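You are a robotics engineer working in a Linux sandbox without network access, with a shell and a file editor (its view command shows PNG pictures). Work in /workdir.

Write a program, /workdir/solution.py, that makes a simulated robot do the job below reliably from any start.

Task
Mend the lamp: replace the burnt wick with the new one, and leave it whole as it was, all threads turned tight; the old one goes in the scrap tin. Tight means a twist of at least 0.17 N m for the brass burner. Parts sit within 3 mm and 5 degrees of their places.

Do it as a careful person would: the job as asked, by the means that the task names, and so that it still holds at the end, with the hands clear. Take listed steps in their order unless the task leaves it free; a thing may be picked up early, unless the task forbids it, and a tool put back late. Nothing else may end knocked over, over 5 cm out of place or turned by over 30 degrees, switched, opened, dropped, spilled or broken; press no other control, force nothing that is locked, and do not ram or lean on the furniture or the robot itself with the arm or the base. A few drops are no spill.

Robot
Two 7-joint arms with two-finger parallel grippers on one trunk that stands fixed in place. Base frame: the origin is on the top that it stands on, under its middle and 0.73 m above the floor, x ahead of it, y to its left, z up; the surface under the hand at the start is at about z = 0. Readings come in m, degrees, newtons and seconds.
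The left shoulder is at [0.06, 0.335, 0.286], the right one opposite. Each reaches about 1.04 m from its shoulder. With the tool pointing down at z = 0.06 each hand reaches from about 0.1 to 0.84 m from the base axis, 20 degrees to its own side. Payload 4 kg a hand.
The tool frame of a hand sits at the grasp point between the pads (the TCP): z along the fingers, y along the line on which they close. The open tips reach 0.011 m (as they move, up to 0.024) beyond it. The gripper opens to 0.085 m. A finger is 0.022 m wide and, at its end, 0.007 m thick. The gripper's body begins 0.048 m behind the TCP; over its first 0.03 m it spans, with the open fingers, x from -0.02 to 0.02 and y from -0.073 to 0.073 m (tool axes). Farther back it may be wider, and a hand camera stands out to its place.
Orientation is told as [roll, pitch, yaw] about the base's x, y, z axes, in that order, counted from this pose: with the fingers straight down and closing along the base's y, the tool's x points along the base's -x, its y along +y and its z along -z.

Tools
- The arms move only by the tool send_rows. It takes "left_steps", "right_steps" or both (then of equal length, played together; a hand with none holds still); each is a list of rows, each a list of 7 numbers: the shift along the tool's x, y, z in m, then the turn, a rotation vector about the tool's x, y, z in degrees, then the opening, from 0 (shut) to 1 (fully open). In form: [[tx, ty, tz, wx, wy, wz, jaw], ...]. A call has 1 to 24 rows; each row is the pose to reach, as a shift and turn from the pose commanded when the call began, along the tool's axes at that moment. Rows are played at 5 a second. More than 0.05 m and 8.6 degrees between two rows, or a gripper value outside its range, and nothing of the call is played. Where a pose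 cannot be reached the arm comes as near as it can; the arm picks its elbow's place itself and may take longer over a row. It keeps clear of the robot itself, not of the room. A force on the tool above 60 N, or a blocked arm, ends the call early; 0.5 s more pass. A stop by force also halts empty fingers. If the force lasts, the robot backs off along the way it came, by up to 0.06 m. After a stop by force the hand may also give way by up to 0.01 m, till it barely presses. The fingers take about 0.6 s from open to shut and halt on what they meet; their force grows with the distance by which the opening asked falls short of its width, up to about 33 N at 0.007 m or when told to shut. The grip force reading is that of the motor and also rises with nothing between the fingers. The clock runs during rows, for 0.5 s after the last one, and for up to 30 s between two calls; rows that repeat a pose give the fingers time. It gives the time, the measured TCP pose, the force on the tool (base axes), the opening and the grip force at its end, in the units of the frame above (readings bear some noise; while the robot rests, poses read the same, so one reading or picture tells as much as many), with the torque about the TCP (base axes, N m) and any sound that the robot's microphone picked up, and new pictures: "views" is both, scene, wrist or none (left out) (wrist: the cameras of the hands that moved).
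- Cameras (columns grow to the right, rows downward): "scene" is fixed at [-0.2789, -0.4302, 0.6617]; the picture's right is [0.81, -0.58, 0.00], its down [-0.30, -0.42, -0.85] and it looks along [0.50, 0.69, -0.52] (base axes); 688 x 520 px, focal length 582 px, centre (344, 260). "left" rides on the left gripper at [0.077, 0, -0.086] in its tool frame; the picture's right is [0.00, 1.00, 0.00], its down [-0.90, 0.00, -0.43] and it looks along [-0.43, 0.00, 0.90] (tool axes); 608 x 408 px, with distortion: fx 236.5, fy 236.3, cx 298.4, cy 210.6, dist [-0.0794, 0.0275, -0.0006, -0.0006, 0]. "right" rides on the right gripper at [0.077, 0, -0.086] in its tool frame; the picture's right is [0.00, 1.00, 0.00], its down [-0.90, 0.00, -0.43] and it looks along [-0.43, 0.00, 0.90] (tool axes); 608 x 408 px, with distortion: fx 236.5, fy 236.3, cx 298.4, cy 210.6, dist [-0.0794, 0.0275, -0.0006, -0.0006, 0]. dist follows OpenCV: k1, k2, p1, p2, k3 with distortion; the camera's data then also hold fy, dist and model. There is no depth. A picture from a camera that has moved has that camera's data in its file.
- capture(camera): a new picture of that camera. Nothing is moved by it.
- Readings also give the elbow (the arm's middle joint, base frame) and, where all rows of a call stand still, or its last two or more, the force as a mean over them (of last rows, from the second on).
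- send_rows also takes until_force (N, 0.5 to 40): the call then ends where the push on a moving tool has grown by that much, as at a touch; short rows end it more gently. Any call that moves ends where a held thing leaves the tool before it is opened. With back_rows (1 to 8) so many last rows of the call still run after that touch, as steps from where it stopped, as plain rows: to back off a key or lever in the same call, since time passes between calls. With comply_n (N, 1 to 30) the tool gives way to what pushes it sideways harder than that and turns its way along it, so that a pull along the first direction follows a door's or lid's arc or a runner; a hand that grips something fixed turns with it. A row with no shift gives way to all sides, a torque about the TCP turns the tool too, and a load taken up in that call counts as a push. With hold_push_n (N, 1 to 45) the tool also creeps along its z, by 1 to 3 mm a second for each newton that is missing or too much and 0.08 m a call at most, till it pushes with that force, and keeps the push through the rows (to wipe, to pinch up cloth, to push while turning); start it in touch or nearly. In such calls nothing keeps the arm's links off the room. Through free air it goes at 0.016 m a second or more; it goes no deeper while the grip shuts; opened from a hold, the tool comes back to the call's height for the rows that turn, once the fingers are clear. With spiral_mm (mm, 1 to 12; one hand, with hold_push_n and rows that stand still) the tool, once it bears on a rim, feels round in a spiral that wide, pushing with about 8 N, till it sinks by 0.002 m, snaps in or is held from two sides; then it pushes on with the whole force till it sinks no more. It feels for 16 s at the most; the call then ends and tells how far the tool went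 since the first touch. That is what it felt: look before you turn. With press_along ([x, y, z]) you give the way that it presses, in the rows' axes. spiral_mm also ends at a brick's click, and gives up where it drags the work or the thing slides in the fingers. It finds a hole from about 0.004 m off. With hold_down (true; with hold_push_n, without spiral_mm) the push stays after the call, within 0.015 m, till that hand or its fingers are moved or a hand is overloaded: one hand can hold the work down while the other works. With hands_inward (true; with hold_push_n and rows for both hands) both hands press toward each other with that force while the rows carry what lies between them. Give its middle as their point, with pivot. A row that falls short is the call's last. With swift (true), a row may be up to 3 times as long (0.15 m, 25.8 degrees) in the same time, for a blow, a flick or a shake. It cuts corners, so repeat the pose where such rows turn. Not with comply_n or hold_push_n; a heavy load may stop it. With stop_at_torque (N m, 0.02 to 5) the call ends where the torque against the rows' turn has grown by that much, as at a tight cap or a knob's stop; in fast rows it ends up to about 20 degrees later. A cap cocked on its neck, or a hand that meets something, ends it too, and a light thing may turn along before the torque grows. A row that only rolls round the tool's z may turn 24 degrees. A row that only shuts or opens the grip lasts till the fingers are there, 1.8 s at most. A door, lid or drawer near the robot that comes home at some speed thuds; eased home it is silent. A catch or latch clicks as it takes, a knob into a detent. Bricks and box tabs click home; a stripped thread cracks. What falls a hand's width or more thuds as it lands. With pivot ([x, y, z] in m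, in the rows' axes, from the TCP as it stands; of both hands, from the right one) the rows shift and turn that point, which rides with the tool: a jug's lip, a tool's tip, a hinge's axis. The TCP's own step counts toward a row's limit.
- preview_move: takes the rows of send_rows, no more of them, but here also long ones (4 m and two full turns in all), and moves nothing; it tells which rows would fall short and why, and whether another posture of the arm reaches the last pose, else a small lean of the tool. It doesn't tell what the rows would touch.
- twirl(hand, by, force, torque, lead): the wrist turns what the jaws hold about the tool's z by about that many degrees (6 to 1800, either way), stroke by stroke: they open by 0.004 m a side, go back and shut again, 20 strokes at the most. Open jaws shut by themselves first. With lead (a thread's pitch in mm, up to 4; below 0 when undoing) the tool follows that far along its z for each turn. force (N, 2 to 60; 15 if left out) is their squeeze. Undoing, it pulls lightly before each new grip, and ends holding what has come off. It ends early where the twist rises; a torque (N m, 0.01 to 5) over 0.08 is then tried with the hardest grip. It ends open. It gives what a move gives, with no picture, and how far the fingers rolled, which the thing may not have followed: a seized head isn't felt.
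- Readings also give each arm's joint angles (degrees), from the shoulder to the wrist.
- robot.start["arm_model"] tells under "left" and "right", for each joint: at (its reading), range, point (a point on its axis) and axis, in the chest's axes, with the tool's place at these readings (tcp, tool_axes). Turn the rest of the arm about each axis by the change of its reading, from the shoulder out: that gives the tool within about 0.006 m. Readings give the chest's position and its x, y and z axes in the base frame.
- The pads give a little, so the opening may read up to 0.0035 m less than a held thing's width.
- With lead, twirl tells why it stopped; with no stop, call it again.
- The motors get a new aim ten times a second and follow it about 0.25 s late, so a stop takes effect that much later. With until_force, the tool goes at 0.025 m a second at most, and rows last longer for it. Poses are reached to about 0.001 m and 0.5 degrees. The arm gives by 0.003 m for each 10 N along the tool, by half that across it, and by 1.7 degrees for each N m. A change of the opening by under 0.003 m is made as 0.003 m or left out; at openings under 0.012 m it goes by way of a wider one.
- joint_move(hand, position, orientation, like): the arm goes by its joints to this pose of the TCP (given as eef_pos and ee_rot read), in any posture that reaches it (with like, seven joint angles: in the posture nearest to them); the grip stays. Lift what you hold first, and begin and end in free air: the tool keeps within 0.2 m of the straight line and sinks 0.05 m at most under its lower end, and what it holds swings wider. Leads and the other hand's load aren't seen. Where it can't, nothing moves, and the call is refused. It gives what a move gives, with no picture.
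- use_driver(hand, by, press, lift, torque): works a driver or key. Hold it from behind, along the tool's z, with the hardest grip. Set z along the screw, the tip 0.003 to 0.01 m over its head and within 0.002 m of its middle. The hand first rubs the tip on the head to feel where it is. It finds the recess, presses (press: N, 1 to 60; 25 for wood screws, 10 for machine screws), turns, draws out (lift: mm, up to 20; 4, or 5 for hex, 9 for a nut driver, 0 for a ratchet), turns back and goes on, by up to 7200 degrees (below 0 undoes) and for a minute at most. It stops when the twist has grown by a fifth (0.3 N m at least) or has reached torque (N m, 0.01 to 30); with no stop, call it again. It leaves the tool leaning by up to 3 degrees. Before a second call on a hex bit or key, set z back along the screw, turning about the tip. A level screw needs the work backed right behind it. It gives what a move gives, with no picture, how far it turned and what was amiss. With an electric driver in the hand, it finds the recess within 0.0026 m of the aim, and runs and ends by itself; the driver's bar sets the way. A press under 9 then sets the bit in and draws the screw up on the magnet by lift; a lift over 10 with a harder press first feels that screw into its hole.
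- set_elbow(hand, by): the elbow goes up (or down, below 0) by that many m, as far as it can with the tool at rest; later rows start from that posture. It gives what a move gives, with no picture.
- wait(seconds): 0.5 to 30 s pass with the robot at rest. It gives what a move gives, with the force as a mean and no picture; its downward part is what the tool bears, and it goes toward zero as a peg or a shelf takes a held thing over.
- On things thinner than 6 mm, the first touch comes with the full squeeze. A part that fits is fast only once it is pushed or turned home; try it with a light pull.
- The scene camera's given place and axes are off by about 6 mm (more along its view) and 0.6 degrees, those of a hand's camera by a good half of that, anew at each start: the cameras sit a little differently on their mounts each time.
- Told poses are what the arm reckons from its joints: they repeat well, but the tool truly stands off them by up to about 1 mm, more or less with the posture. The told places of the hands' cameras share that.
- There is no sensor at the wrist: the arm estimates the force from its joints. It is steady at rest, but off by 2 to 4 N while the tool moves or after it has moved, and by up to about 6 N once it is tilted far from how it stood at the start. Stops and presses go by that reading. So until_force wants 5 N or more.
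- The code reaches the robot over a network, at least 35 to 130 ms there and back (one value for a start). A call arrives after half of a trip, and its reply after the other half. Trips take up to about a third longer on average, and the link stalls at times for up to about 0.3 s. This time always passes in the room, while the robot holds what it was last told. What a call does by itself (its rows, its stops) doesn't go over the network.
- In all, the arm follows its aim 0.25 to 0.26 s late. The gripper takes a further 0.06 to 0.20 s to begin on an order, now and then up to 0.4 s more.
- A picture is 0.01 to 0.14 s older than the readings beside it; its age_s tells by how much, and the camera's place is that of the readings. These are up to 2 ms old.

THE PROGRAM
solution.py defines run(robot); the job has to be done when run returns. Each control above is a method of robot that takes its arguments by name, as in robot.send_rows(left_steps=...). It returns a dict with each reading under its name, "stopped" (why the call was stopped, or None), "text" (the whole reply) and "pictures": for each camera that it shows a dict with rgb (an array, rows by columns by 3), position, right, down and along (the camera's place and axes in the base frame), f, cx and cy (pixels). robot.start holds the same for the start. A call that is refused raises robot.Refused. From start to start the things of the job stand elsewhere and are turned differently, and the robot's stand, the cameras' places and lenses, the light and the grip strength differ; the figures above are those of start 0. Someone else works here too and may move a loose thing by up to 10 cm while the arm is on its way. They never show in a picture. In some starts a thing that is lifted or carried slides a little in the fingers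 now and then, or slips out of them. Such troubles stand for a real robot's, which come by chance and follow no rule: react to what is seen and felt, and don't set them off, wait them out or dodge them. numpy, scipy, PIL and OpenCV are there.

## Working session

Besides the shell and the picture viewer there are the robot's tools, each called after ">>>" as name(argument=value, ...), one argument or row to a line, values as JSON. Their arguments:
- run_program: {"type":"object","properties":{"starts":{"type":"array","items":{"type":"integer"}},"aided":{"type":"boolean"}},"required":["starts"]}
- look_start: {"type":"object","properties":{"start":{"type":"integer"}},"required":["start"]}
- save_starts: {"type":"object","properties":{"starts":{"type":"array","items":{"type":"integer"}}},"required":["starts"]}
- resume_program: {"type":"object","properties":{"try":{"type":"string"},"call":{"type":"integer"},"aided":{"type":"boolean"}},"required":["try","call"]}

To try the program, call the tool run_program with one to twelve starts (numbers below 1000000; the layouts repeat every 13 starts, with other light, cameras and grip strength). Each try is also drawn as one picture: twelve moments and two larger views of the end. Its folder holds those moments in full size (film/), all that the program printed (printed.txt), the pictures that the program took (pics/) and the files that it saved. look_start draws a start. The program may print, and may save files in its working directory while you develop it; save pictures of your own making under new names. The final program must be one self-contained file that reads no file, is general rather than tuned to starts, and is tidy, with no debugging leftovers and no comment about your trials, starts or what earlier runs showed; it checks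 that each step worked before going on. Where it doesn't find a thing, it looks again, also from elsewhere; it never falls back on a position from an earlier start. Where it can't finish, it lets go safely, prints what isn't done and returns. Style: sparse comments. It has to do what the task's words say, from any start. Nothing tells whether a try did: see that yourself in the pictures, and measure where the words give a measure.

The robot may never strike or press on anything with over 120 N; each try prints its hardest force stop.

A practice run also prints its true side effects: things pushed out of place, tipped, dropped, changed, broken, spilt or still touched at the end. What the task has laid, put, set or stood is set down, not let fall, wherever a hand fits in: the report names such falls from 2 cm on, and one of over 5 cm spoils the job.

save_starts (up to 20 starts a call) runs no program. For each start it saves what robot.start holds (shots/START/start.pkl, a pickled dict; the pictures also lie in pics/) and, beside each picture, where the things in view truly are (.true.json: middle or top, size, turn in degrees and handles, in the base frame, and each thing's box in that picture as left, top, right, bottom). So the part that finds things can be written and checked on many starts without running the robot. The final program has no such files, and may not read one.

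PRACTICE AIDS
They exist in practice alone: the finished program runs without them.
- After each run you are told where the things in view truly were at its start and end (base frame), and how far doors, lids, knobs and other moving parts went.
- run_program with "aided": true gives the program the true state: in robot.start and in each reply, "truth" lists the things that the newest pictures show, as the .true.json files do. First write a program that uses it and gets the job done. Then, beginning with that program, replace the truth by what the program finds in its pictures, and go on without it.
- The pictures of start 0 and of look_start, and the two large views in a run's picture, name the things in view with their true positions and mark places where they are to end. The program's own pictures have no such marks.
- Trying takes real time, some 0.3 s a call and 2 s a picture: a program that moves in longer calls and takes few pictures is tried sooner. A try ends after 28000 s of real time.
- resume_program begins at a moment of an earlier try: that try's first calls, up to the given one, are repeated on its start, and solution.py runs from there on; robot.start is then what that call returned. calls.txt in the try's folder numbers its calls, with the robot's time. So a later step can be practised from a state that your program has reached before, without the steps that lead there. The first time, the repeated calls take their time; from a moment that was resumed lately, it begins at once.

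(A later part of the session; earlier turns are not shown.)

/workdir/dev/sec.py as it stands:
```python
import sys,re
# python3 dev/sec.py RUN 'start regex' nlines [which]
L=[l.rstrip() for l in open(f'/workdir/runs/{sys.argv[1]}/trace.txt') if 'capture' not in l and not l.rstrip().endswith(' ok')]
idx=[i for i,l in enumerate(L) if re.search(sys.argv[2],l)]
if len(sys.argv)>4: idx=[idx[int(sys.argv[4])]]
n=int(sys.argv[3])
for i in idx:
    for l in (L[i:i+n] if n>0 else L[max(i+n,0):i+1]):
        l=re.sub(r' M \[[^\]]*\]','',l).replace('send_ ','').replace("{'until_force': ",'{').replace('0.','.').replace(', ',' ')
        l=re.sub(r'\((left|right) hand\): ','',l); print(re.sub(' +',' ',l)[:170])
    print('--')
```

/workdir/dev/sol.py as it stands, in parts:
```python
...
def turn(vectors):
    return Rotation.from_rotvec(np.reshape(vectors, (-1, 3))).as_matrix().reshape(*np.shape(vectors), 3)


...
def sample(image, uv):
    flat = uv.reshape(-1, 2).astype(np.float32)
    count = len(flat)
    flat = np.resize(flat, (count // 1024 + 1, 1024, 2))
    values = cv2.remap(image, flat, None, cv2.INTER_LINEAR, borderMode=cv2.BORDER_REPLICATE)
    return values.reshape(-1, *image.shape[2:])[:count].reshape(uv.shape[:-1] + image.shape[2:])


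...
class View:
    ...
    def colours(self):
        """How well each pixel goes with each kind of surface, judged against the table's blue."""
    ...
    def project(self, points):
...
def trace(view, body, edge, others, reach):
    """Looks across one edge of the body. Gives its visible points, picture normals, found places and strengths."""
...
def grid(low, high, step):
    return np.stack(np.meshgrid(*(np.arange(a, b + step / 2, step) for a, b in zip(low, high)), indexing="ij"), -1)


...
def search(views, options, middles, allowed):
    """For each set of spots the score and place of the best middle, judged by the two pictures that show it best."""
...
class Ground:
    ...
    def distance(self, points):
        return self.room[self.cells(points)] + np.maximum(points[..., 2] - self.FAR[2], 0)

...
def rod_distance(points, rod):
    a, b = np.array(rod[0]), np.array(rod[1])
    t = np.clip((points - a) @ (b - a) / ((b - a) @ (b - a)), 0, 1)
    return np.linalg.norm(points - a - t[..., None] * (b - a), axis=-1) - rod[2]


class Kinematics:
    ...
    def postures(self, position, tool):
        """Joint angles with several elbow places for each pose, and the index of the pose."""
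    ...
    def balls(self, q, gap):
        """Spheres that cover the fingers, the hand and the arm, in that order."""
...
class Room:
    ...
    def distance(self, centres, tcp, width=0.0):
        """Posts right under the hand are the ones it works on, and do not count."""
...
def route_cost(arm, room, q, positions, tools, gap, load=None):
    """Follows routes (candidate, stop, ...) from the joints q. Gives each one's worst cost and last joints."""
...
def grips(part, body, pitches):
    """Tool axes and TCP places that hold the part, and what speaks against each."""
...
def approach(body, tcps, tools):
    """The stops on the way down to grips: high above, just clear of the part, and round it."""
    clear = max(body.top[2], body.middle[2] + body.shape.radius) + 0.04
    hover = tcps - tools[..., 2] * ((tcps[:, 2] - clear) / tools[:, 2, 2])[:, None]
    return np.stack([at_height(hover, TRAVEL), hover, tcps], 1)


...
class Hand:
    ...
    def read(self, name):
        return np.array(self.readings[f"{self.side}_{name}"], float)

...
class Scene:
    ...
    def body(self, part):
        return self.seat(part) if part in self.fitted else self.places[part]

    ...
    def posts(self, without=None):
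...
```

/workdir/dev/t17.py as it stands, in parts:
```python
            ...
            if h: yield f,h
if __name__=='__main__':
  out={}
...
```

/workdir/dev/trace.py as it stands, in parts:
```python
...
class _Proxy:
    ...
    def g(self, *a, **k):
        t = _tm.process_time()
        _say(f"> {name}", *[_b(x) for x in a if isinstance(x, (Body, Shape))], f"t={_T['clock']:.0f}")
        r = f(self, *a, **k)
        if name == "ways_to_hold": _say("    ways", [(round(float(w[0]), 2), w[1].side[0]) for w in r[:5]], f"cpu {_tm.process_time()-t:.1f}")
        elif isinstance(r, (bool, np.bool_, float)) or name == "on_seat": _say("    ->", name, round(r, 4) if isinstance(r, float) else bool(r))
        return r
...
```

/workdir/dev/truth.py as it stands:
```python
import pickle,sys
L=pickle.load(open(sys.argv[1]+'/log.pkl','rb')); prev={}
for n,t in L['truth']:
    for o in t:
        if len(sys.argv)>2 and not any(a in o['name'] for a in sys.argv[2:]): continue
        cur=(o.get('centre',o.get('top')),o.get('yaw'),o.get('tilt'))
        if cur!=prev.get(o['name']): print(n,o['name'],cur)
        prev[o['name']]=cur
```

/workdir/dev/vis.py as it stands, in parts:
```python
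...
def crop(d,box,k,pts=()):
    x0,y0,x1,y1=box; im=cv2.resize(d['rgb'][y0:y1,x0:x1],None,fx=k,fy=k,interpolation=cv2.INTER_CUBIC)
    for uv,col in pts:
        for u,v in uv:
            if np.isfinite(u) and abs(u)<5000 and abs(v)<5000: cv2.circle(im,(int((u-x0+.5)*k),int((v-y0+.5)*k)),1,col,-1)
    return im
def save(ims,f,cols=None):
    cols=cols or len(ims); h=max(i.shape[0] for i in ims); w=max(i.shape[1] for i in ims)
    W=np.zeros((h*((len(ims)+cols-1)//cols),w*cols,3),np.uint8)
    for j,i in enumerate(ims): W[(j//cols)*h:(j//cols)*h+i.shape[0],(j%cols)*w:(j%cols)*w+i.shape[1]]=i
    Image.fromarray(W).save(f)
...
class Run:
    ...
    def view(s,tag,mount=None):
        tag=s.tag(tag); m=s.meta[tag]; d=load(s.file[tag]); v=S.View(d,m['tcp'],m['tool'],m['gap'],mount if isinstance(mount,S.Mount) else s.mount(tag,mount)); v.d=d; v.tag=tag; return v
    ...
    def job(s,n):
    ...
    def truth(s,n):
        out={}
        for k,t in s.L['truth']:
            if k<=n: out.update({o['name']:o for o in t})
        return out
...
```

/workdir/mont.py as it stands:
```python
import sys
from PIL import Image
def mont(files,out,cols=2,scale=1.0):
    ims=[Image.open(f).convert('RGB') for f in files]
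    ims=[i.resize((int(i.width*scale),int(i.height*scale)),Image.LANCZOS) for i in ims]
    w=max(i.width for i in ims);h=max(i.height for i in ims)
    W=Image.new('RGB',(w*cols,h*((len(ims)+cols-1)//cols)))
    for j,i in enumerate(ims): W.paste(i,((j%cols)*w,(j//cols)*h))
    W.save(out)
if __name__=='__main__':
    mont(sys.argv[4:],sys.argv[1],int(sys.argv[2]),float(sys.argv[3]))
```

>>> run_program(
  starts=[13,16,17,19,21,23,24,15,22,14,18,20],
  aided=true,
)

```text
start 13: the program ran to its end; ended at 589 s after 329 calls; force stops 0; side effects: none; picture: runs/020_start13/film.png
truly, at the start (base frame, m): oil lamp base middle [0.122, 0.166, 0.081], turned -65.0 degrees; new wick middle [0.242, 0.047, 0.023], turned 43.0 degrees; glass chimney middle [0.122, 0.166, 0.203], turned -65.0 degrees; brass burner middle [0.122, 0.166, 0.135], turned -65.0 degrees; burnt wick middle [0.122, 0.166, 0.143], turned -65.0 degrees; paraffin scrap top [0.193, -0.07, 0.004], turned -56.0 degrees; lamp leaflet middle [0.454, 0.275, 0.133], turned -99.0 degrees; scrap tin middle [0.193, -0.07, 0.013], turned -56.0 degrees
truly, at the end (base frame, m): oil lamp base middle [0.122, 0.167, 0.081], turned -72.0 degrees; new wick middle [0.122, 0.168, 0.143], turned 37.0 degrees; glass chimney middle [0.122, 0.167, 0.203], turned -65.0 degrees; brass burner middle [0.122, 0.167, 0.135], turned 44.0 degrees; burnt wick middle [0.194, -0.069, 0.027], turned -155.0 degrees; paraffin scrap top [0.193, -0.07, 0.004], turned -56.0 degrees
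The lamp is mended.
clock 589 calls 329 cpu 26

start 16: the program ran to its end; ended at 553 s after 328 calls; force stops 0; side effects: none; picture: runs/020_start16/film.png
truly, at the start (base frame, m): oil lamp base middle [0.172, 0.213, 0.081], turned -99.0 degrees; new wick middle [0.137, 0.011, 0.023], turned -180.0 degrees; glass chimney middle [0.172, 0.213, 0.203], turned -99.0 degrees; brass burner middle [0.172, 0.213, 0.135], turned -99.0 degrees; burnt wick middle [0.172, 0.213, 0.143], turned -99.0 degrees; paraffin scrap top [0.135, -0.2, 0.004], turned -96.0 degrees; lamp leaflet middle [0.439, 0.427, 0.133], turned -95.0 degrees
truly, at the end (base frame, m): oil lamp base middle [0.172, 0.213, 0.081], turned -99.0 degrees; new wick middle [0.172, 0.213, 0.143], turned 102.0 degrees; glass chimney middle [0.172, 0.213, 0.203], turned -99.0 degrees; brass burner middle [0.172, 0.213, 0.135], turned 111.0 degrees; burnt wick middle [0.13, -0.205, 0.027], turned -14.0 degrees; paraffin scrap top [0.135, -0.2, 0.004], turned -96.0 degrees
Trying again: the new wick has moved
The lamp is mended.
clock 553 calls 328 cpu 30

start 17: the program ran to its end; ended at 630 s after 366 calls; force stops 0; side effects: none; picture: runs/020_start17/film.png
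truly, at the start (base frame, m): oil lamp base middle [0.151, 0.041, 0.081], turned 136.0 degrees; new wick middle [0.039, 0.216, 0.023], turned -168.0 degrees; glass chimney middle [0.151, 0.041, 0.203], turned 136.0 degrees; brass burner middle [0.151, 0.041, 0.135], turned 136.0 degrees; burnt wick middle [0.151, 0.041, 0.143], turned 136.0 degrees; paraffin scrap top [0.226, 0.296, 0.004], turned -112.0 degrees
truly, at the end (base frame, m): oil lamp base middle [0.151, 0.042, 0.081], turned 136.0 degrees; new wick middle [0.151, 0.042, 0.143], turned -168.0 degrees; glass chimney middle [0.152, 0.043, 0.203], turned 136.0 degrees; brass burner middle [0.151, 0.042, 0.135], turned 31.0 degrees; burnt wick middle [0.23, 0.306, 0.027], turned -89.0 degrees; paraffin scrap top [0.226, 0.296, 0.004], turned -112.0 degrees
Trying again: not where it was: chimney
The lamp is mended.
clock 630 calls 366 cpu 36

start 19: the program ran to its end; ended at 115 s after 66 calls; force stops 0; side effects: none; picture: runs/020_start19/film.png
truly, at the start (base frame, m): oil lamp base middle [0.019, -0.15, 0.081], turned 45.0 degrees; new wick middle [0.147, -0.03, 0.023], turned -10.0 degrees; glass chimney middle [0.019, -0.15, 0.203], turned 45.0 degrees; brass burner middle [0.019, -0.15, 0.135], turned 45.0 degrees; burnt wick middle [0.019, -0.15, 0.143], turned 45.0 degrees; paraffin scrap top [0.015, 0.15, 0.004], turned 84.0 degrees
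truly, at the end (base frame, m): oil lamp base middle [0.019, -0.15, 0.081], turned 45.0 degrees; new wick middle [0.147, -0.03, 0.023], turned -10.0 degrees; glass chimney middle [0.15, -0.12, 0.075], turned 46.0 degrees; brass burner middle [0.019, -0.15, 0.135], turned 45.0 degrees; burnt wick middle [0.019, -0.15, 0.143], turned 45.0 degrees; paraffin scrap top [0.015, 0.15, 0.004], turned 84.0 degrees
Stopping: no hand reaches the burner
Not done: old wick into the tin, new wick onto the lamp, burner onto the lamp, chimney onto the lamp
clock 115 calls 66 cpu 13

start 21: the program ran to its end; ended at 292 s after 179 calls; force stops 0; side effects: none; picture: runs/020_start21/film.png
truly, at the start (base frame, m): oil lamp base middle [0.142, 0.189, 0.081], turned -93.0 degrees; glass chimney middle [0.142, 0.189, 0.203], turned -93.0 degrees; brass burner middle [0.142, 0.189, 0.135], turned -93.0 degrees; burnt wick middle [0.142, 0.189, 0.143], turned -93.0 degrees; paraffin scrap top [0.135, -0.1, 0.004], turned -96.0 degrees; lamp leaflet middle [0.453, 0.419, 0.133], turned -105.0 degrees
truly, at the end (base frame, m): oil lamp base middle [0.142, 0.189, 0.081], turned -93.0 degrees; new wick middle [0.084, 0.009, 0.023], turned 12.0 degrees; glass chimney middle [0.286, 0.091, 0.075], turned -93.0 degrees; brass burner middle [0.317, -0.044, 0.023], turned -11.0 degrees; burnt wick middle [0.137, -0.099, 0.027], turned 41.0 degrees; paraffin scrap top [0.135, -0.1, 0.004], turned -96.0 degrees
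Stopping: no hand reaches the new wick
Not done: new wick onto the lamp, burner onto the lamp, chimney onto the lamp, burner tight
clock 292 calls 179 cpu 19

start 23: the program ran to its end; ended at 527 s after 337 calls; force stops 0; side effects: none; picture: runs/020_start23/film.png
truly, at the start (base frame, m): oil lamp base middle [0.328, -0.057, 0.081], turned -85.0 degrees; new wick middle [0.158, -0.121, 0.023], turned -114.0 degrees; glass chimney middle [0.328, -0.057, 0.203], turned -85.0 degrees; brass burner middle [0.328, -0.057, 0.135], turned -85.0 degrees; burnt wick middle [0.328, -0.057, 0.143], turned -85.0 degrees; paraffin scrap top [0.02, -0.17, 0.004], turned 73.0 degrees
truly, at the end (base frame, m): oil lamp base middle [0.328, -0.056, 0.081], turned -91.0 degrees; new wick middle [0.328, -0.056, 0.143], turned -120.0 degrees; glass chimney middle [0.327, -0.056, 0.203], turned -85.0 degrees; brass burner middle [0.328, -0.056, 0.135], turned 24.0 degrees; burnt wick middle [0.021, -0.175, 0.027], turned -85.0 degrees; paraffin scrap top [0.02, -0.17, 0.004], turned 73.0 degrees
The lamp is mended.
clock 527 calls 337 cpu 26

start 24: the program ran to its end; ended at 491 s after 279 calls; force stops 0; side effects: none; picture: runs/020_start24/film.png
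truly, at the start (base frame, m): oil lamp base middle [0.135, 0.187, 0.081], turned -68.0 degrees; new wick middle [0.208, -0.036, 0.023], turned -48.0 degrees; glass chimney middle [0.135, 0.187, 0.203], turned -68.0 degrees; brass burner middle [0.135, 0.187, 0.135], turned -68.0 degrees; burnt wick middle [0.135, 0.187, 0.143], turned -68.0 degrees; paraffin scrap top [0.135, -0.2, 0.004], turned -96.0 degrees; lamp leaflet middle [0.379, 0.278, 0.133], turned -76.0 degrees
truly, at the end (base frame, m): oil lamp base middle [0.135, 0.187, 0.081], turned -68.0 degrees; new wick middle [0.135, 0.187, 0.143], turned -45.0 degrees; glass chimney middle [0.3, -0.122, 0.075], turned -65.0 degrees; brass burner middle [0.061, 0.12, 0.023], turned -36.0 degrees; burnt wick middle [0.129, -0.206, 0.027], turned 18.0 degrees; paraffin scrap top [0.135, -0.2, 0.004], turned -96.0 degrees
Trying again: stopped in row 8 (left hand): the held thing left the tool; the commanded pose is now the measured one
Stopping: no hand reaches the burner
Not done: burner onto the lamp, chimney onto the lamp, burner tight
clock 491 calls 279 cpu 34

start 15: the program ran to its end; ended at 545 s after 341 calls; force stops 0; side effects: none; picture: runs/020_start15/film.png
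truly, at the start (base frame, m): oil lamp base middle [0.13, 0.139, 0.081], turned -127.0 degrees; new wick middle [0.169, -0.094, 0.023], turned -83.0 degrees; glass chimney middle [0.13, 0.139, 0.203], turned -127.0 degrees; brass burner middle [0.13, 0.139, 0.135], turned -127.0 degrees; burnt wick middle [0.13, 0.139, 0.143], turned -127.0 degrees; paraffin scrap top [0.135, -0.2, 0.004], turned -96.0 degrees; lamp leaflet middle [0.448, 0.289, 0.133], turned -105.0 degrees
truly, at the end (base frame, m): oil lamp base middle [0.13, 0.139, 0.081], turned -127.0 degrees; new wick middle [0.13, 0.139, 0.143], turned -167.0 degrees; glass chimney middle [0.13, 0.139, 0.203], turned -127.0 degrees; brass burner middle [0.13, 0.139, 0.135], turned -4.0 degrees; burnt wick middle [0.131, -0.215, 0.027], turned 7.0 degrees; paraffin scrap top [0.135, -0.2, 0.004], turned -96.0 degrees
Trying again: the tin has moved
The lamp is mended.
clock 545 calls 341 cpu 30

start 22: the program ran to its end; ended at 310 s after 188 calls; force stops 0; side effects: none; picture: runs/020_start22/film.png
truly, at the start (base frame, m): oil lamp base middle [0.153, 0.079, 0.081], turned -129.0 degrees; new wick middle [0.048, -0.164, 0.023], turned -17.0 degrees; glass chimney middle [0.153, 0.079, 0.203], turned -129.0 degrees; brass burner middle [0.153, 0.079, 0.135], turned -129.0 degrees; burnt wick middle [0.153, 0.079, 0.143], turned -129.0 degrees; paraffin scrap top [0.178, -0.177, 0.004], turned -7.0 degrees; lamp leaflet middle [0.458, 0.258, 0.133], turned -84.0 degrees; scrap tin middle [0.178, -0.177, 0.013], turned -7.0 degrees
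truly, at the end (base frame, m): oil lamp base middle [0.153, 0.079, 0.081], turned -129.0 degrees; new wick middle [0.048, -0.164, 0.023], turned -17.0 degrees; glass chimney middle [0.301, -0.03, 0.075], turned -129.0 degrees; brass burner middle [0.36, -0.21, 0.023], turned -7.0 degrees; burnt wick middle [0.158, -0.193, 0.017], turned 169.0 degrees; paraffin scrap top [0.178, -0.177, 0.004], turned -6.0 degrees
Trying again: the tin is not to be seen
Stopping: nowhere to take the old wick
Not done: old wick into the tin, new wick onto the lamp, burner onto the lamp, chimney onto the lamp, burner tight
clock 310 calls 188 cpu 19

start 14: the program ran to its end; ended at 581 s after 361 calls; force stops 0; side effects: none; picture: runs/020_start14/film.png
truly, at the start (base frame, m): oil lamp base middle [0.245, 0.257, 0.081], turned -136.0 degrees; new wick middle [0.128, 0.081, 0.023], turned 145.0 degrees; glass chimney middle [0.245, 0.257, 0.203], turned -136.0 degrees; brass burner middle [0.245, 0.257, 0.135], turned -136.0 degrees; burnt wick middle [0.245, 0.257, 0.143], turned -136.0 degrees; paraffin scrap top [0.054, 0.191, 0.004], turned -69.0 degrees; lamp leaflet middle [0.342, 0.64, 0.133], turned -109.0 degrees
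truly, at the end (base frame, m): oil lamp base middle [0.244, 0.257, 0.081], turned -137.0 degrees; new wick middle [0.244, 0.258, 0.143], turned 57.0 degrees; glass chimney middle [0.244, 0.258, 0.203], turned -62.0 degrees; brass burner middle [0.244, 0.257, 0.135], turned -97.0 degrees; burnt wick middle [0.055, 0.19, 0.027], turned -135.0 degrees; paraffin scrap top [0.054, 0.191, 0.004], turned -69.0 degrees
The lamp is mended.
clock 581 calls 361 cpu 28

start 18: the program ran to its end; ended at 524 s after 328 calls; force stops 0; side effects: none; picture: runs/020_start18/film.png
truly, at the start (base frame, m): oil lamp base middle [0.176, 0.165, 0.081], turned -95.0 degrees; new wick middle [0.161, 0.056, 0.023], turned -25.0 degrees; glass chimney middle [0.176, 0.165, 0.203], turned -95.0 degrees; brass burner middle [0.176, 0.165, 0.135], turned -95.0 degrees; burnt wick middle [0.176, 0.165, 0.143], turned -95.0 degrees; paraffin scrap top [0.135, -0.1, 0.004], turned -96.0 degrees; lamp leaflet middle [0.41, 0.438, 0.133], turned -77.0 degrees
truly, at the end (base frame, m): oil lamp base middle [0.177, 0.165, 0.081], turned -96.0 degrees; new wick middle [0.177, 0.165, 0.143], turned -27.0 degrees; glass chimney middle [0.177, 0.165, 0.203], turned -94.0 degrees; brass burner middle [0.177, 0.165, 0.135], turned 28.0 degrees; burnt wick middle [0.135, -0.095, 0.027], turned -94.0 degrees; paraffin scrap top [0.135, -0.1, 0.004], turned -96.0 degrees
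The lamp is mended.
clock 524 calls 328 cpu 26

start 20: the program ran to its end; ended at 538 s after 323 calls; force stops 0; side effects: none; picture: runs/020_start20/film.png
truly, at the start (base frame, m): oil lamp base middle [0.208, 0.181, 0.081], turned -126.0 degrees; new wick middle [0.016, 0.131, 0.023], turned -67.0 degrees; glass chimney middle [0.208, 0.181, 0.203], turned -126.0 degrees; brass burner middle [0.208, 0.181, 0.135], turned -126.0 degrees; burnt wick middle [0.208, 0.181, 0.143], turned -126.0 degrees; paraffin scrap top [0.135, -0.1, 0.004], turned -96.0 degrees; lamp leaflet middle [0.304, 0.513, 0.133], turned -76.0 degrees
truly, at the end (base frame, m): oil lamp base middle [0.208, 0.183, 0.081], turned -131.0 degrees; new wick middle [0.208, 0.183, 0.143], turned -72.0 degrees; glass chimney middle [0.209, 0.182, 0.203], turned -126.0 degrees; brass burner middle [0.208, 0.183, 0.135], turned -20.0 degrees; burnt wick middle [0.14, -0.09, 0.027], turned -127.0 degrees; paraffin scrap top [0.135, -0.1, 0.004], turned -96.0 degrees
The lamp is mended.
clock 538 calls 323 cpu 27
```

```bash
cd /workdir
cp -r src tmp/src_020
python3 mont.py tmp/a.png 2 1 runs/020_start19/pics/000_scene.png runs/020_start21/pics/000_scene.png $(ls runs/020_start24/film/*.png | tail -2); ls runs/020_start24/film
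```

```text
00_0s.png
01_32s.png
02_55s.png
03_84s.png
04_110s.png
05_142s.png
06_173s.png
07_216s.png
08_271s.png
09_344s.png
10_406s.png
11_491s.png
```

View /workdir/tmp/a.png

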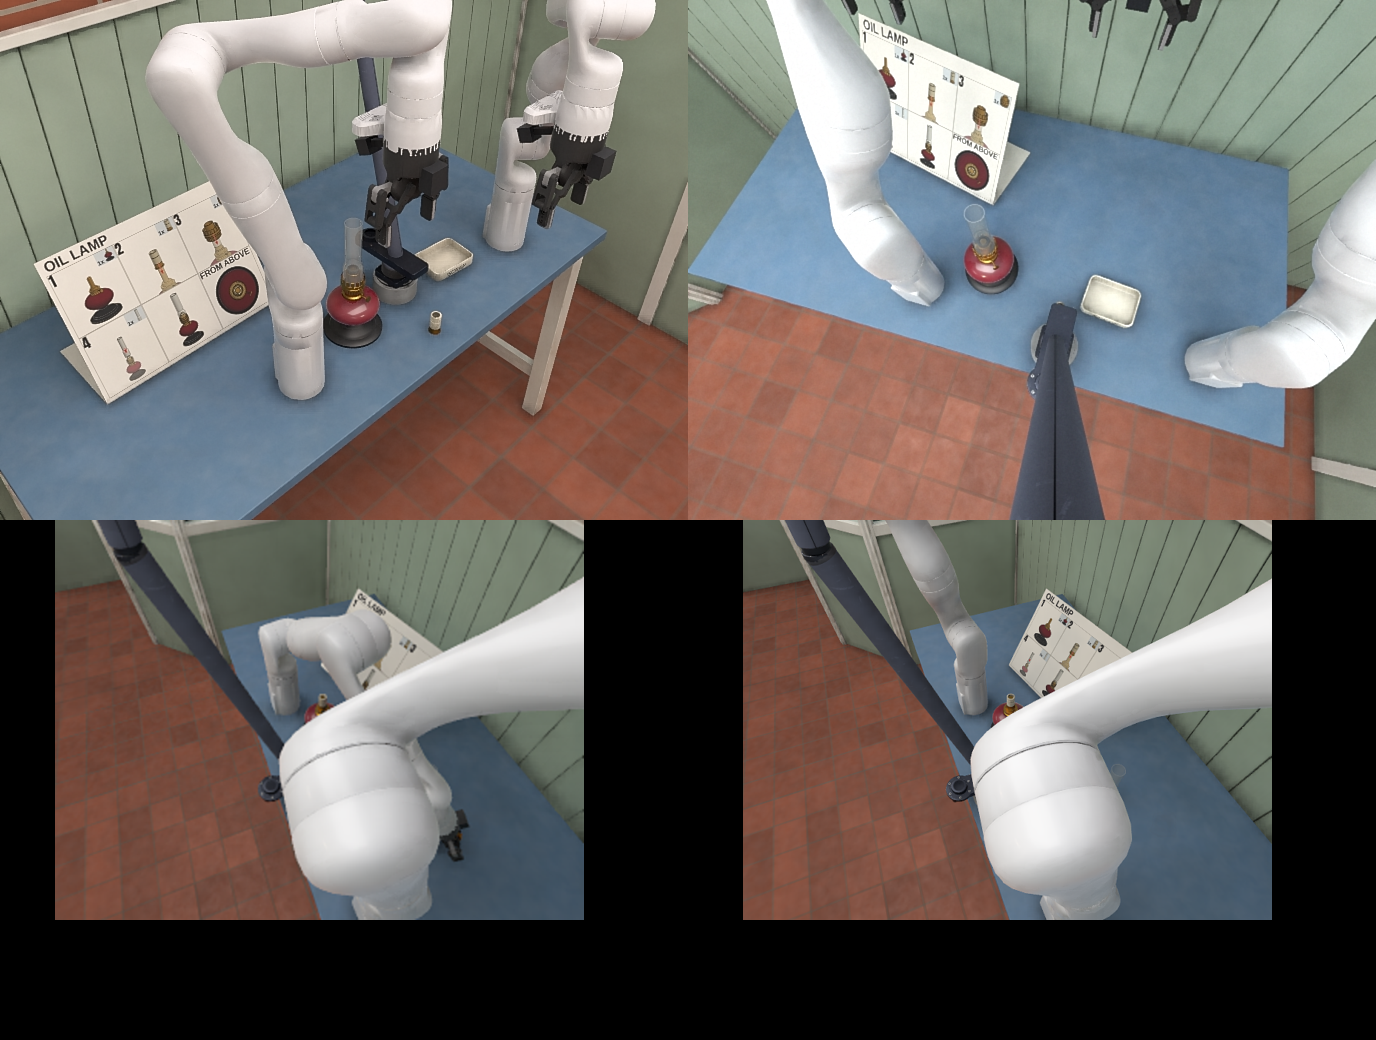

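```bash
cd /workdir && python3 dev/sec.py 020_start19 '> unscrew' 14; python3 dev/sec.py 020_start21 '> pick new wick' 14; python3 dev/sec.py 020_start24 'held thing left' -7 0;  python3 dev/sec.py 020_start24 '> pick burner' 16 -1; python3 dev/truth.py runs/020_start24 burner | tail -8; python3 dev/sec.py 020_start22 '> set_down old' 30 0
```

```text
> unscrew t=109
> grasp burner t=109
> ways_to_hold burner burner@[.0194 -.1497 .1122] ax[-.005 .0 1.0] t=109
 ways [] cpu .2
> finish t=109
 [65] 111s r n5 [.1621 -.1088 .3603] [.2 -14.7 -135.2] F [-.9 -2.4 1.4] gap .0476
 [66] 115s joint r [.32 -.3653 .6142] [.1 25.1 171.9] F [.3 1.5 1.3] gap .0476
--
> pick new wick lamp t=281
> grasp new wick lamp t=281
> ways_to_hold new wick new wick@[.0858 .0036 .0] ax[.0 .0 1.0] lamp t=281
 ways [] cpu .1
> ways_to_hold new wick new wick@[.0858 .0036 .0] ax[.0 .0 1.0] lamp t=281
 ways [] cpu .5
> ways_to_hold new wick new wick@[.0858 .0036 .0] ax[.0 .0 1.0] t=281
 ways [] cpu .5
> finish t=281
 [178] 284s r n7 [.1345 -.1006 .3596] [.0 -.4 14.7] F [-.8 -.3 -2.6] gap .0347
 [179] 292s joint r [.3198 -.3653 .6142] [-.1 25.1 171.9] F [.7 .7 -2.7] gap .0347
--
 fit ['240_left'] burner@[.3149 -.2549 .0] ax[.0 -.0 1.0] moved [.2 -.2 .0] sup .52
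 [241] 408s l n1 [.3146 -.255 .0258] [-.1 -28.0 -14.9] F [.9 .4 -3.0] gap .0503
> place lamp t=408
 [243] 409s l n4 [.2832 -.2463 .0858] [-.1 -28.0 -14.9] F [1.3 .3 -1.7] gap .0503
 fit ['244_left'] burner@[.2834 -.2463 .0601] ax[.0 .001 1.0] moved [.2 .0 .2] sup .56
 fit ['244_left'] burner@[.2829 -.2462 .0603] ax[.004 .0 1.0] moved [-.2 .1 .3] sup .56
 [245] 411s l n5 [.2352 -.1823 .086] [-.1 -28.1 5.2] F [2.1 .2 -1.4] gap .0503
 [246] 413s l n10 [.1489 -.0714 .1354] [-.2 -28.0 41.6] F [2.8 -.6 -1.4] gap .0 STOP row 8 the held thing left the tool
--
> pick burner lamp t=483
> grasp burner lamp t=483
> ways_to_hold burner burner@[.065 .12 .0] ax[.0 .0 1.0] lamp t=483
 ways [] cpu .2
> ways_to_hold burner burner@[.065 .12 .0] ax[.0 .0 1.0] lamp t=483
 ways [] cpu .5
> ways_to_hold burner burner@[.065 .12 .0] ax[.0 .0 1.0] t=483
 ways [] cpu .5
> finish t=483
 [279] 491s joint l [.3198 .3651 .6139] [.0 25.0 -172.1] F [1.7 -1.3 -2.4] gap .085
--
119 brass burner ([0.135, 0.187, 0.138], -67.0, 0)
130 brass burner ([0.135, 0.187, 0.138], 54.0, 0)
147 brass burner ([0.135, 0.187, 0.15], 54.0, 0)
151 brass burner ([0.135, 0.188, 0.21], 54.0, 0)
156 brass burner ([0.315, -0.255, 0.083], -81.0, 0)
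162 brass burner ([0.315, -0.255, 0.023], -81.0, 0)
244 brass burner ([0.283, -0.247, 0.083], -81.0, 0)
256 brass burner ([0.061, 0.12, 0.023], -36.0, 0)
> set_down old wick tin t=296
 fit ['182_left'] old wick@[.1645 -.1402 .0599] ax[.003 .001 1.0] moved [-.1 -.1 .0] sup .86
 fit ['182_left'] old wick@[.1646 -.1405 .0599] ax[.001 .009 1.0] moved [-.0 -.3 .1] sup .86
 find 1 tin@[.275 -.05 .0] ax[.0 .0 1.0] score .04 near
!! Trouble the tin is not to be seen
> recover t=296
 [183] 298s l n1 [.1648 -.1397 .0964] [.2 .3 104.9] F [.2 -.6 -1.0] gap .0229
> place t=298
> finish t=298
> place t=298
 [184] 301s l n20 {6} [.1644 -.1395 .0618] [.2 .3 104.9] F [-.9 -1.3 1.8] gap .0229 STOP row 11 touch; the commanded pose now lies on the row's line as far along as the t
> recover t=301
 [185] 302s l n1 [.1645 -.1395 .0617] [.2 .3 104.9] F [-.9 -1.1 1.5] gap .04
 [186] 305s l n8 [.1637 -.1398 .3598] [.2 .3 104.9] F [.3 -.6 -.5] gap .04
 [187] 307s joint l [.2998 .1116 .4196] [.0 -.2 179.9] F [1.1 -.9 .0] gap .04
 [188] 310s joint l [.3205 .3648 .6133] [.0 25.0 -172.1] F [-1.5 .0 1.1] gap .04
--
```

```bash
cd /workdir && cat > dev/why.py <<'E'
from vis import *
np.set_printoptions(linewidth=200,suppress=True,precision=3)
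def parts(arm,room,q,gap):
    c,r,tcp,tool=arm.balls(q,gap)
    d=np.array([S.rod_distance(c,rod)-r for rod in room.rods]); d[0,:,-7:]=1
    d=d[:,0]; i,j=np.unravel_index(d.argmin(),d.shape); th=(room.distance(c,tcp)-r)[0]; g=(room.ground.distance(c)-r)[0]
    x,y,z=c[0].T
    un=np.array([np.where(z+r>.68,.44,.58)-x-r,x-r+.18,.52-abs(y)-r]); jl=np.minimum(q-arm.limits[:,0],arm.limits[:,1]-q)[0]
    return f"robot {d.min():.3f}(rod{i},ball{j}) things {th.min():.3f}(ball{th.argmin()}{' ground' if g.min()==th.min() else ''}) table {(z-r)[4:].min():.3f} joint{jl.argmin()} {jl.min():.2f} unseen{un.min(1).argmin()} {un.min():.3f} elbow {z[-4]:.2f} q {np.degrees(q[0]).round()}"
def why(j,part,body,pitches=(0,15,-15,28,-28),stroke=0,top=3):
    tools,tcps,against=S.grips(part,body,pitches); stops=S.approach(body,tcps,tools)
    for hand in j.hands:
        high,index=hand.arm.postures(stops[:,0],tools)
        if not len(high): print(hand.side,'no postures'); continue
        room=j.room(hand,without=part); axes=np.repeat(tools[index][:,None],3,1)
        worst,low=S.route_cost(hand.arm,room,high,stops[index],axes,part.width+.03); q2=low
        w=worst.copy()
        if stroke:
            tw,q2=S.route_cost(hand.arm,room,low,stops[index][:,[2,2]],np.stack([tools[index],tools[index]@S.turn(np.radians(stroke)*S.Z)],1),.085); w=np.maximum(w,tw)
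        for k in np.argsort(w)[:top]:
            print(hand.side,f'{w[k]:.2f} ({worst[k]:.2f})',Rot.from_matrix(tools[index[k]]@S.DOWN).as_euler('xyz',degrees=True).round())
            for nm,q in (('high',high),('low',low),('end',q2))[:3 if stroke else 2]: print('   ',nm,parts(hand.arm,room,q[k:k+1],part.width+.03))
if __name__=='__main__':
    j=Run('020_start19').job(999); why(j,S.BURNER,j.scene.body(S.BURNER),(0,),-120,2)
    print(); j=Run('020_start21').job(999); why(j,S.NEW_WICK,j.scene.body(S.NEW_WICK),top=2)
    print(); j=Run('020_start24').job(999); why(j,S.BURNER,j.scene.body(S.BURNER),top=2)
E
python3 dev/why.py
```

```text
left 3.38 (3.38) [ -0.   0. 150.]
    high robot 0.046(rod8,ball17) things 0.059(ball0 ground) table 0.386 joint5 0.48 unseen1 0.145 elbow 0.67 q [ 95.  23.   0.  67.   0.  90. -65.]
    low robot 0.048(rod9,ball11) things -0.015(ball6 ground) table 0.164 joint3 0.89 unseen1 0.146 elbow 0.64 q [ 95.  33.   0.  94.   0.  53. -65.]
    end robot 0.019(rod7,ball18) things -0.011(ball7 ground) table 0.164 joint6 0.16 unseen1 0.080 elbow 0.63 q [ 115.   36.   32.   95.  -22.   56. -166.]
left 3.72 (3.72) [-0.  0. 90.]
    high robot 0.013(rod9,ball10) things 0.061(ball0 ground) table 0.386 joint5 0.48 unseen1 0.125 elbow 0.67 q [95. 23.  0. 67.  0. 90. -5.]
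    low robot 0.027(rod1,ball10) things -0.011(ball6 ground) table 0.164 joint3 0.89 unseen1 0.125 elbow 0.64 q [95. 33.  0. 94.  0. 53. -5.]
    end robot 0.019(rod7,ball18) things 0.008(ball9 ground) table 0.164 joint3 0.88 unseen1 0.080 elbow 0.63 q [ 115.   36.   32.   95.  -22.   56. -106.]
right 3.59 (3.59) [ -0.   0. 150.]
    high robot 0.081(rod8,ball15) things 0.059(ball0 ground) table 0.386 joint6 0.14 unseen2 0.100 elbow 0.66 q [  -4.   28. -138.  110.   18.   92. -167.]
    low robot 0.049(rod0,ball11) things -0.005(ball6 ground) table 0.164 joint3 0.04 unseen1 0.146 elbow 0.70 q [  30.   13.  -81.  143.   22.   37. -158.]
    end robot 0.035(rod7,ball10) things -0.011(ball7 ground) table 0.164 joint3 0.03 unseen1 0.125 elbow 0.58 q [  38.   46. -105.  143.   51.   64.  -88.]
right 3.76 (1.87) [   0.    0. -165.]
    high robot 0.079(rod7,ball5) things 0.063(ball0 ground) table 0.386 joint5 0.47 unseen2 0.004 elbow 0.67 q [ 45. -23. -32. 110. -12.  90. -61.]
    low robot 0.056(rod7,ball5) things 0.008(ball9 ground) table 0.164 joint3 0.03 unseen2 0.144 elbow 0.71 q [ 40.   5. -65. 143.   9.  35. -97.]
    end robot 0.046(rod7,ball10) things -0.015(ball7 ground) table 0.164 joint3 0.04 unseen1 0.114 elbow 0.66 q [ 31.  28. -94. 143.  40.  47. -20.]

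left 1.15 (1.15) [  0. -28. 165.]
    high robot 0.121(rod7,ball0) things 0.201(ball22 ground) table 0.380 joint5 0.28 unseen0 0.136 elbow 0.69 q [ 82.  15.  26.  87. -25. 101. -41.]
    low robot 0.015(rod2,ball0) things 0.011(ball1) table 0.056 joint3 0.50 unseen1 0.225 elbow 0.59 q [ 78.  42.  18. 116. -42.  52. -12.]
left 1.15 (1.15) [  0.  28. -15.]
    high robot 0.121(rod7,ball2) things 0.179(ball22 ground) table 0.376 joint5 0.40 unseen0 0.075 elbow 0.62 q [ 17.  38. -84.  84.  10.  94.  95.]
    low robot 0.015(rod2,ball2) things 0.011(ball3) table 0.056 joint3 0.53 unseen0 0.136 elbow 0.50 q [ 29.  61. -59. 114.  34.  47.  91.]
right 1.15 (1.15) [  0. -28. 165.]
    high robot 0.121(rod7,ball0) things 0.163(ball22 ground) table 0.380 joint5 0.50 unseen0 0.136 elbow 0.70 q [ 77.   5.  23.  98. -28.  88. -65.]
    low robot 0.015(rod2,ball0) things 0.011(ball1) table 0.056 joint3 0.30 unseen1 0.237 elbow 0.61 q [ 69.  39.  12. 128. -61.  40. -18.]
right 1.15 (1.15) [  0.  28. -15.]
    high robot 0.121(rod7,ball2) things 0.163(ball22 ground) table 0.380 joint5 0.53 unseen0 0.136 elbow 0.70 q [ 51.   6.  -6.  97. -26.  87. 112.]
    low robot 0.015(rod2,ball2) things 0.011(ball3) table 0.056 joint3 0.32 unseen1 0.216 elbow 0.61 q [ 50.  40. -14. 127. -43.  27. 144.]

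left 1.37 (1.37) [   0.   15. -105.]
    high robot 0.050(rod8,ball15) things 0.175(ball22 ground) table 0.384 joint5 0.26 unseen0 0.149 elbow 0.67 q [  22.   26. -102.   98.   20.  102.  158.]
    low robot 0.025(rod6,ball9) things 0.005(ball0) table 0.050 joint3 0.17 unseen1 0.168 elbow 0.56 q [ 55.  50. -55. 135.  58.  48. 128.]
left 1.38 (1.38) [   0.   15. -105.]
    high robot 0.050(rod8,ball15) things 0.166(ball22 ground) table 0.384 joint6 0.00 unseen2 0.142 elbow 0.70 q [ 15.  14. -93.  98.  12.  98. 175.]
    low robot 0.025(rod6,ball9) things 0.005(ball0) table 0.050 joint3 0.17 unseen1 0.168 elbow 0.59 q [ 61.  44. -45. 135.  52.  40. 136.]
right 1.25 (1.25) [ 0.  0. 30.]
    high robot 0.057(rod8,ball17) things 0.152(ball22 ground) table 0.386 joint5 0.50 unseen1 0.142 elbow 0.68 q [108.  20.  28.  75.  -9.  88. 129.]
    low robot 0.024(rod6,ball10) things 0.006(ball8) table 0.052 joint6 0.59 unseen1 0.127 elbow 0.59 q [102.  43.  19. 106. -22.  35. 141.]
right 1.25 (1.25) [ 0.  0. 30.]
    high robot 0.061(rod7,ball10) things 0.168(ball22 ground) table 0.386 joint5 0.52 unseen1 0.150 elbow 0.68 q [ 89.  19.   0.  74.  -0.  87. 121.]
    low robot 0.024(rod6,ball10) things 0.006(ball8) table 0.052 joint3 0.69 unseen1 0.150 elbow 0.60 q [ 89.  42.   0. 106.  -0.  33. 121.]
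```

```bash
cd /workdir && cat > dev/t25.py <<'E'
from vis import *
import re
ims=[]
for r in (22,15,17,20,14,23):
    R=Run(f'020_start{r}'); L=open(R.dir+'/trace.txt').read(); tag=re.search(r"> set_down old.*\n.*\[(\d+)\] capture",L).group(1); n=int(tag)
    v=R.view(n); T=R.truth(999); c=T['paraffin scrap']; T=R.truth(n); c=T.get('paraffin scrap',c); Rz=S.turn(np.radians(c['yaw'])*S.Z)
    P=np.array([(x,y,.026) for x in np.linspace(-.06,.06,13) for y in(-.045,.045)]+[(x,y,.026) for y in np.linspace(-.045,.045,10) for x in(-.06,.06)])@Rz.T+[*c['top'][:2],0]
    ims.append(crop(v.d,(0,0,608,408),.85,[(v.project(P),(255,0,0))]))
save(ims,'/workdir/tmp/a.png',3)
j=Run('020_start19').job(999); g=j.scene.ground; full=g.room==0
h=(full*np.arange(full.shape[2])).max(2); im=cv2.applyColorMap((h*8).astype(np.uint8),cv2.COLORMAP_JET)[...,::-1].copy(); im[~full.any(2)]=0; im[g.top&~full.any(2)]=90
for x,y,r,_ in j.scene.posts(): cv2.circle(im,(int(round((y+.7)*100)),int(round((x+.4)*100))),int(r*100),(255,255,255))
save([cv2.resize(im[::-1,::-1],None,fx=5,fy=5,interpolation=cv2.INTER_NEAREST)],'/workdir/tmp/b.png')
E
python3 dev/t25.py
```

```text
(no output)
```

View /workdir/tmp/a.png

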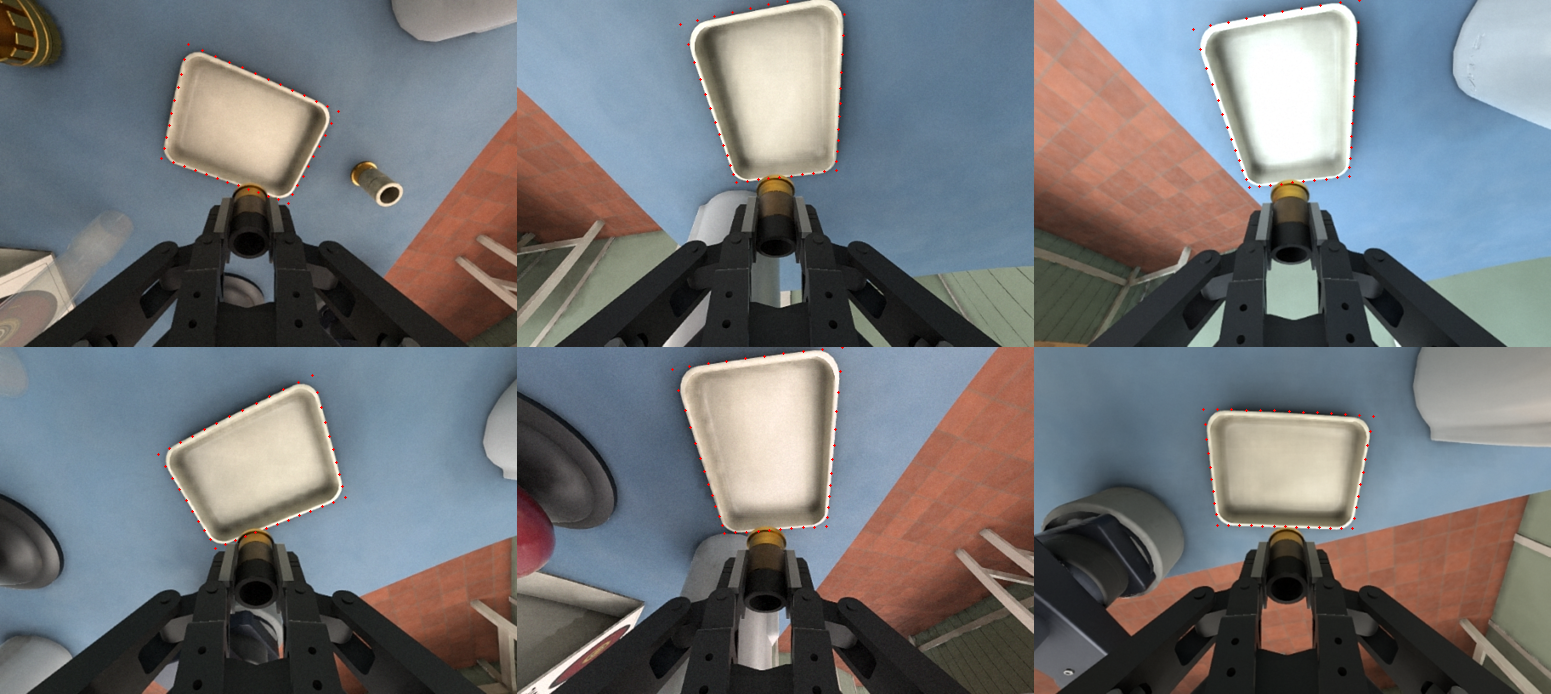

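View /workdir/tmp/b.png

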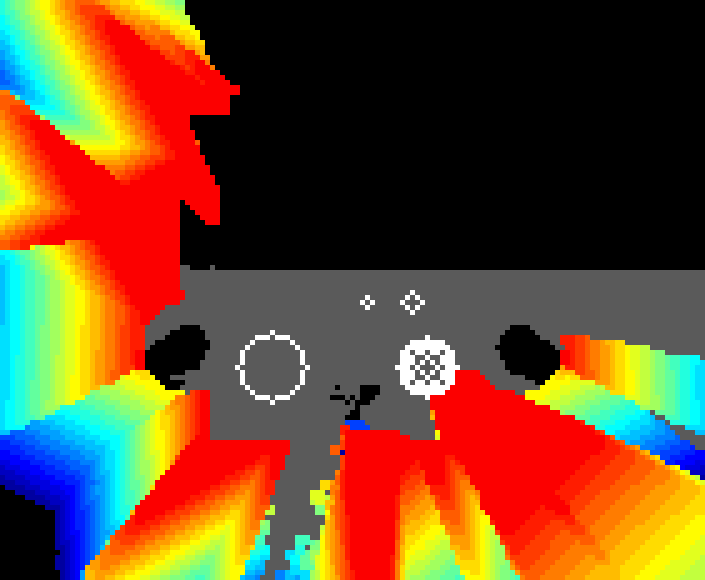

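```bash
cd /workdir && cat > dev/t26.py <<'E'
from vis import *
import re
for r in [f'020_start{x}' for x in (22,15,17,20,14,23,13,16,18,21,24)]+[f'019_start{x}' for x in (1,2,5,7,9,12)]:
    R=Run(r); L=open(R.dir+'/trace.txt').read(); n=int(re.search(r"> set_down old.*\n.*\[(\d+)\] capture",L).group(1))
    v=R.view(n); c=R.truth(n)['paraffin scrap']; uv=v.project(np.array(c['top'])+S.grid((-.03,-.03,0),(.03,.03,0),.01).reshape(-1,3))
    red,green,blue=np.moveaxis(np.log(v.image+6),-1,0); plain=(blue-red>.15)&(blue>green)&(v.open>0); tint=np.median((blue-red)[plain])
    f=lambda a:float(np.median(S.sample(a,uv)))
    print(r[4:],f"tint {tint:.2f} tableBG {np.median((blue-green)[plain]):.2f} tin b-r {f(blue-red):.2f} g-b {f(green-blue):.2f} cool {f(blue-red)/tint:.2f} pale {f(v.colours['pale']):.2f} brass {f(v.colours['brass']):.2f} floor {f(v.colours['floor']):.2f}", re.findall(r"tin@.*score (\S+)",L))
E
python3 dev/t26.py
```

```text
start22 tint 0.21 tableBG 0.09 tin b-r -0.24 g-b 0.14 cool -1.12 pale 0.00 brass 0.00 floor 0.00 ['1.02', '0.04']
start15 tint 0.34 tableBG 0.14 tin b-r -0.13 g-b 0.10 cool -0.38 pale 1.00 brass 0.00 floor 0.00 ['1.03', '0.94', '0.91']
start17 tint 0.46 tableBG 0.19 tin b-r 0.00 g-b 0.00 cool 0.00 pale 1.00 brass 0.00 floor 0.00 ['1.04', '0.98']
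start20 tint 0.29 tableBG 0.12 tin b-r -0.16 g-b 0.11 cool -0.56 pale 1.00 brass 0.00 floor 0.00 ['1.02', '0.83']
start14 tint 0.29 tableBG 0.14 tin b-r -0.14 g-b 0.08 cool -0.49 pale 1.00 brass 0.00 floor 0.00 ['1.00', '0.77']
start23 tint 0.28 tableBG 0.11 tin b-r -0.16 g-b 0.12 cool -0.58 pale 1.00 brass 0.00 floor 0.00 ['0.98', '0.85']
start13 tint 0.31 tableBG 0.14 tin b-r -0.15 g-b 0.10 cool -0.48 pale 1.00 brass 0.00 floor 0.00 ['1.04', '0.88']
start16 tint 0.34 tableBG 0.14 tin b-r -0.12 g-b 0.10 cool -0.35 pale 1.00 brass 0.00 floor 0.00 ['1.03', '0.84']
start18 tint 0.36 tableBG 0.19 tin b-r -0.09 g-b 0.05 cool -0.25 pale 1.00 brass 0.00 floor 0.00 ['1.03', '0.98']
start21 tint 0.38 tableBG 0.16 tin b-r -0.07 g-b 0.06 cool -0.18 pale 1.00 brass 0.00 floor 0.00 ['1.03', '0.98']
start24 tint 0.42 tableBG 0.17 tin b-r -0.04 g-b 0.07 cool -0.10 pale 1.00 brass 0.00 floor 0.00 ['1.01', '0.84']
start1 tint 0.29 tableBG 0.12 tin b-r -0.12 g-b 0.09 cool -0.41 pale 1.00 brass 0.00 floor 0.00 ['0.92', '0.76']
start2 tint 0.43 tableBG 0.18 tin b-r -0.02 g-b 0.05 cool -0.05 pale 1.00 brass 0.00 floor 0.00 ['1.03', '0.91']
start5 tint 0.31 tableBG 0.14 tin b-r -0.15 g-b 0.09 cool -0.48 pale 1.00 brass 0.00 floor 0.00 ['1.03', '0.87']
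start7 tint 0.37 tableBG 0.16 tin b-r -0.08 g-b 0.07 cool -0.22 pale 1.00 brass 0.00 floor 0.00 ['1.03', '0.97']
start9 tint 0.39 tableBG 0.17 tin b-r -0.07 g-b 0.07 cool -0.17 pale 1.00 brass 0.00 floor 0.00 ['1.04', '0.98']
start12 tint 0.33 tableBG 0.14 tin b-r -0.13 g-b 0.09 cool -0.38 pale 1.00 brass 0.00 floor 0.00 ['1.03', '0.98']
```

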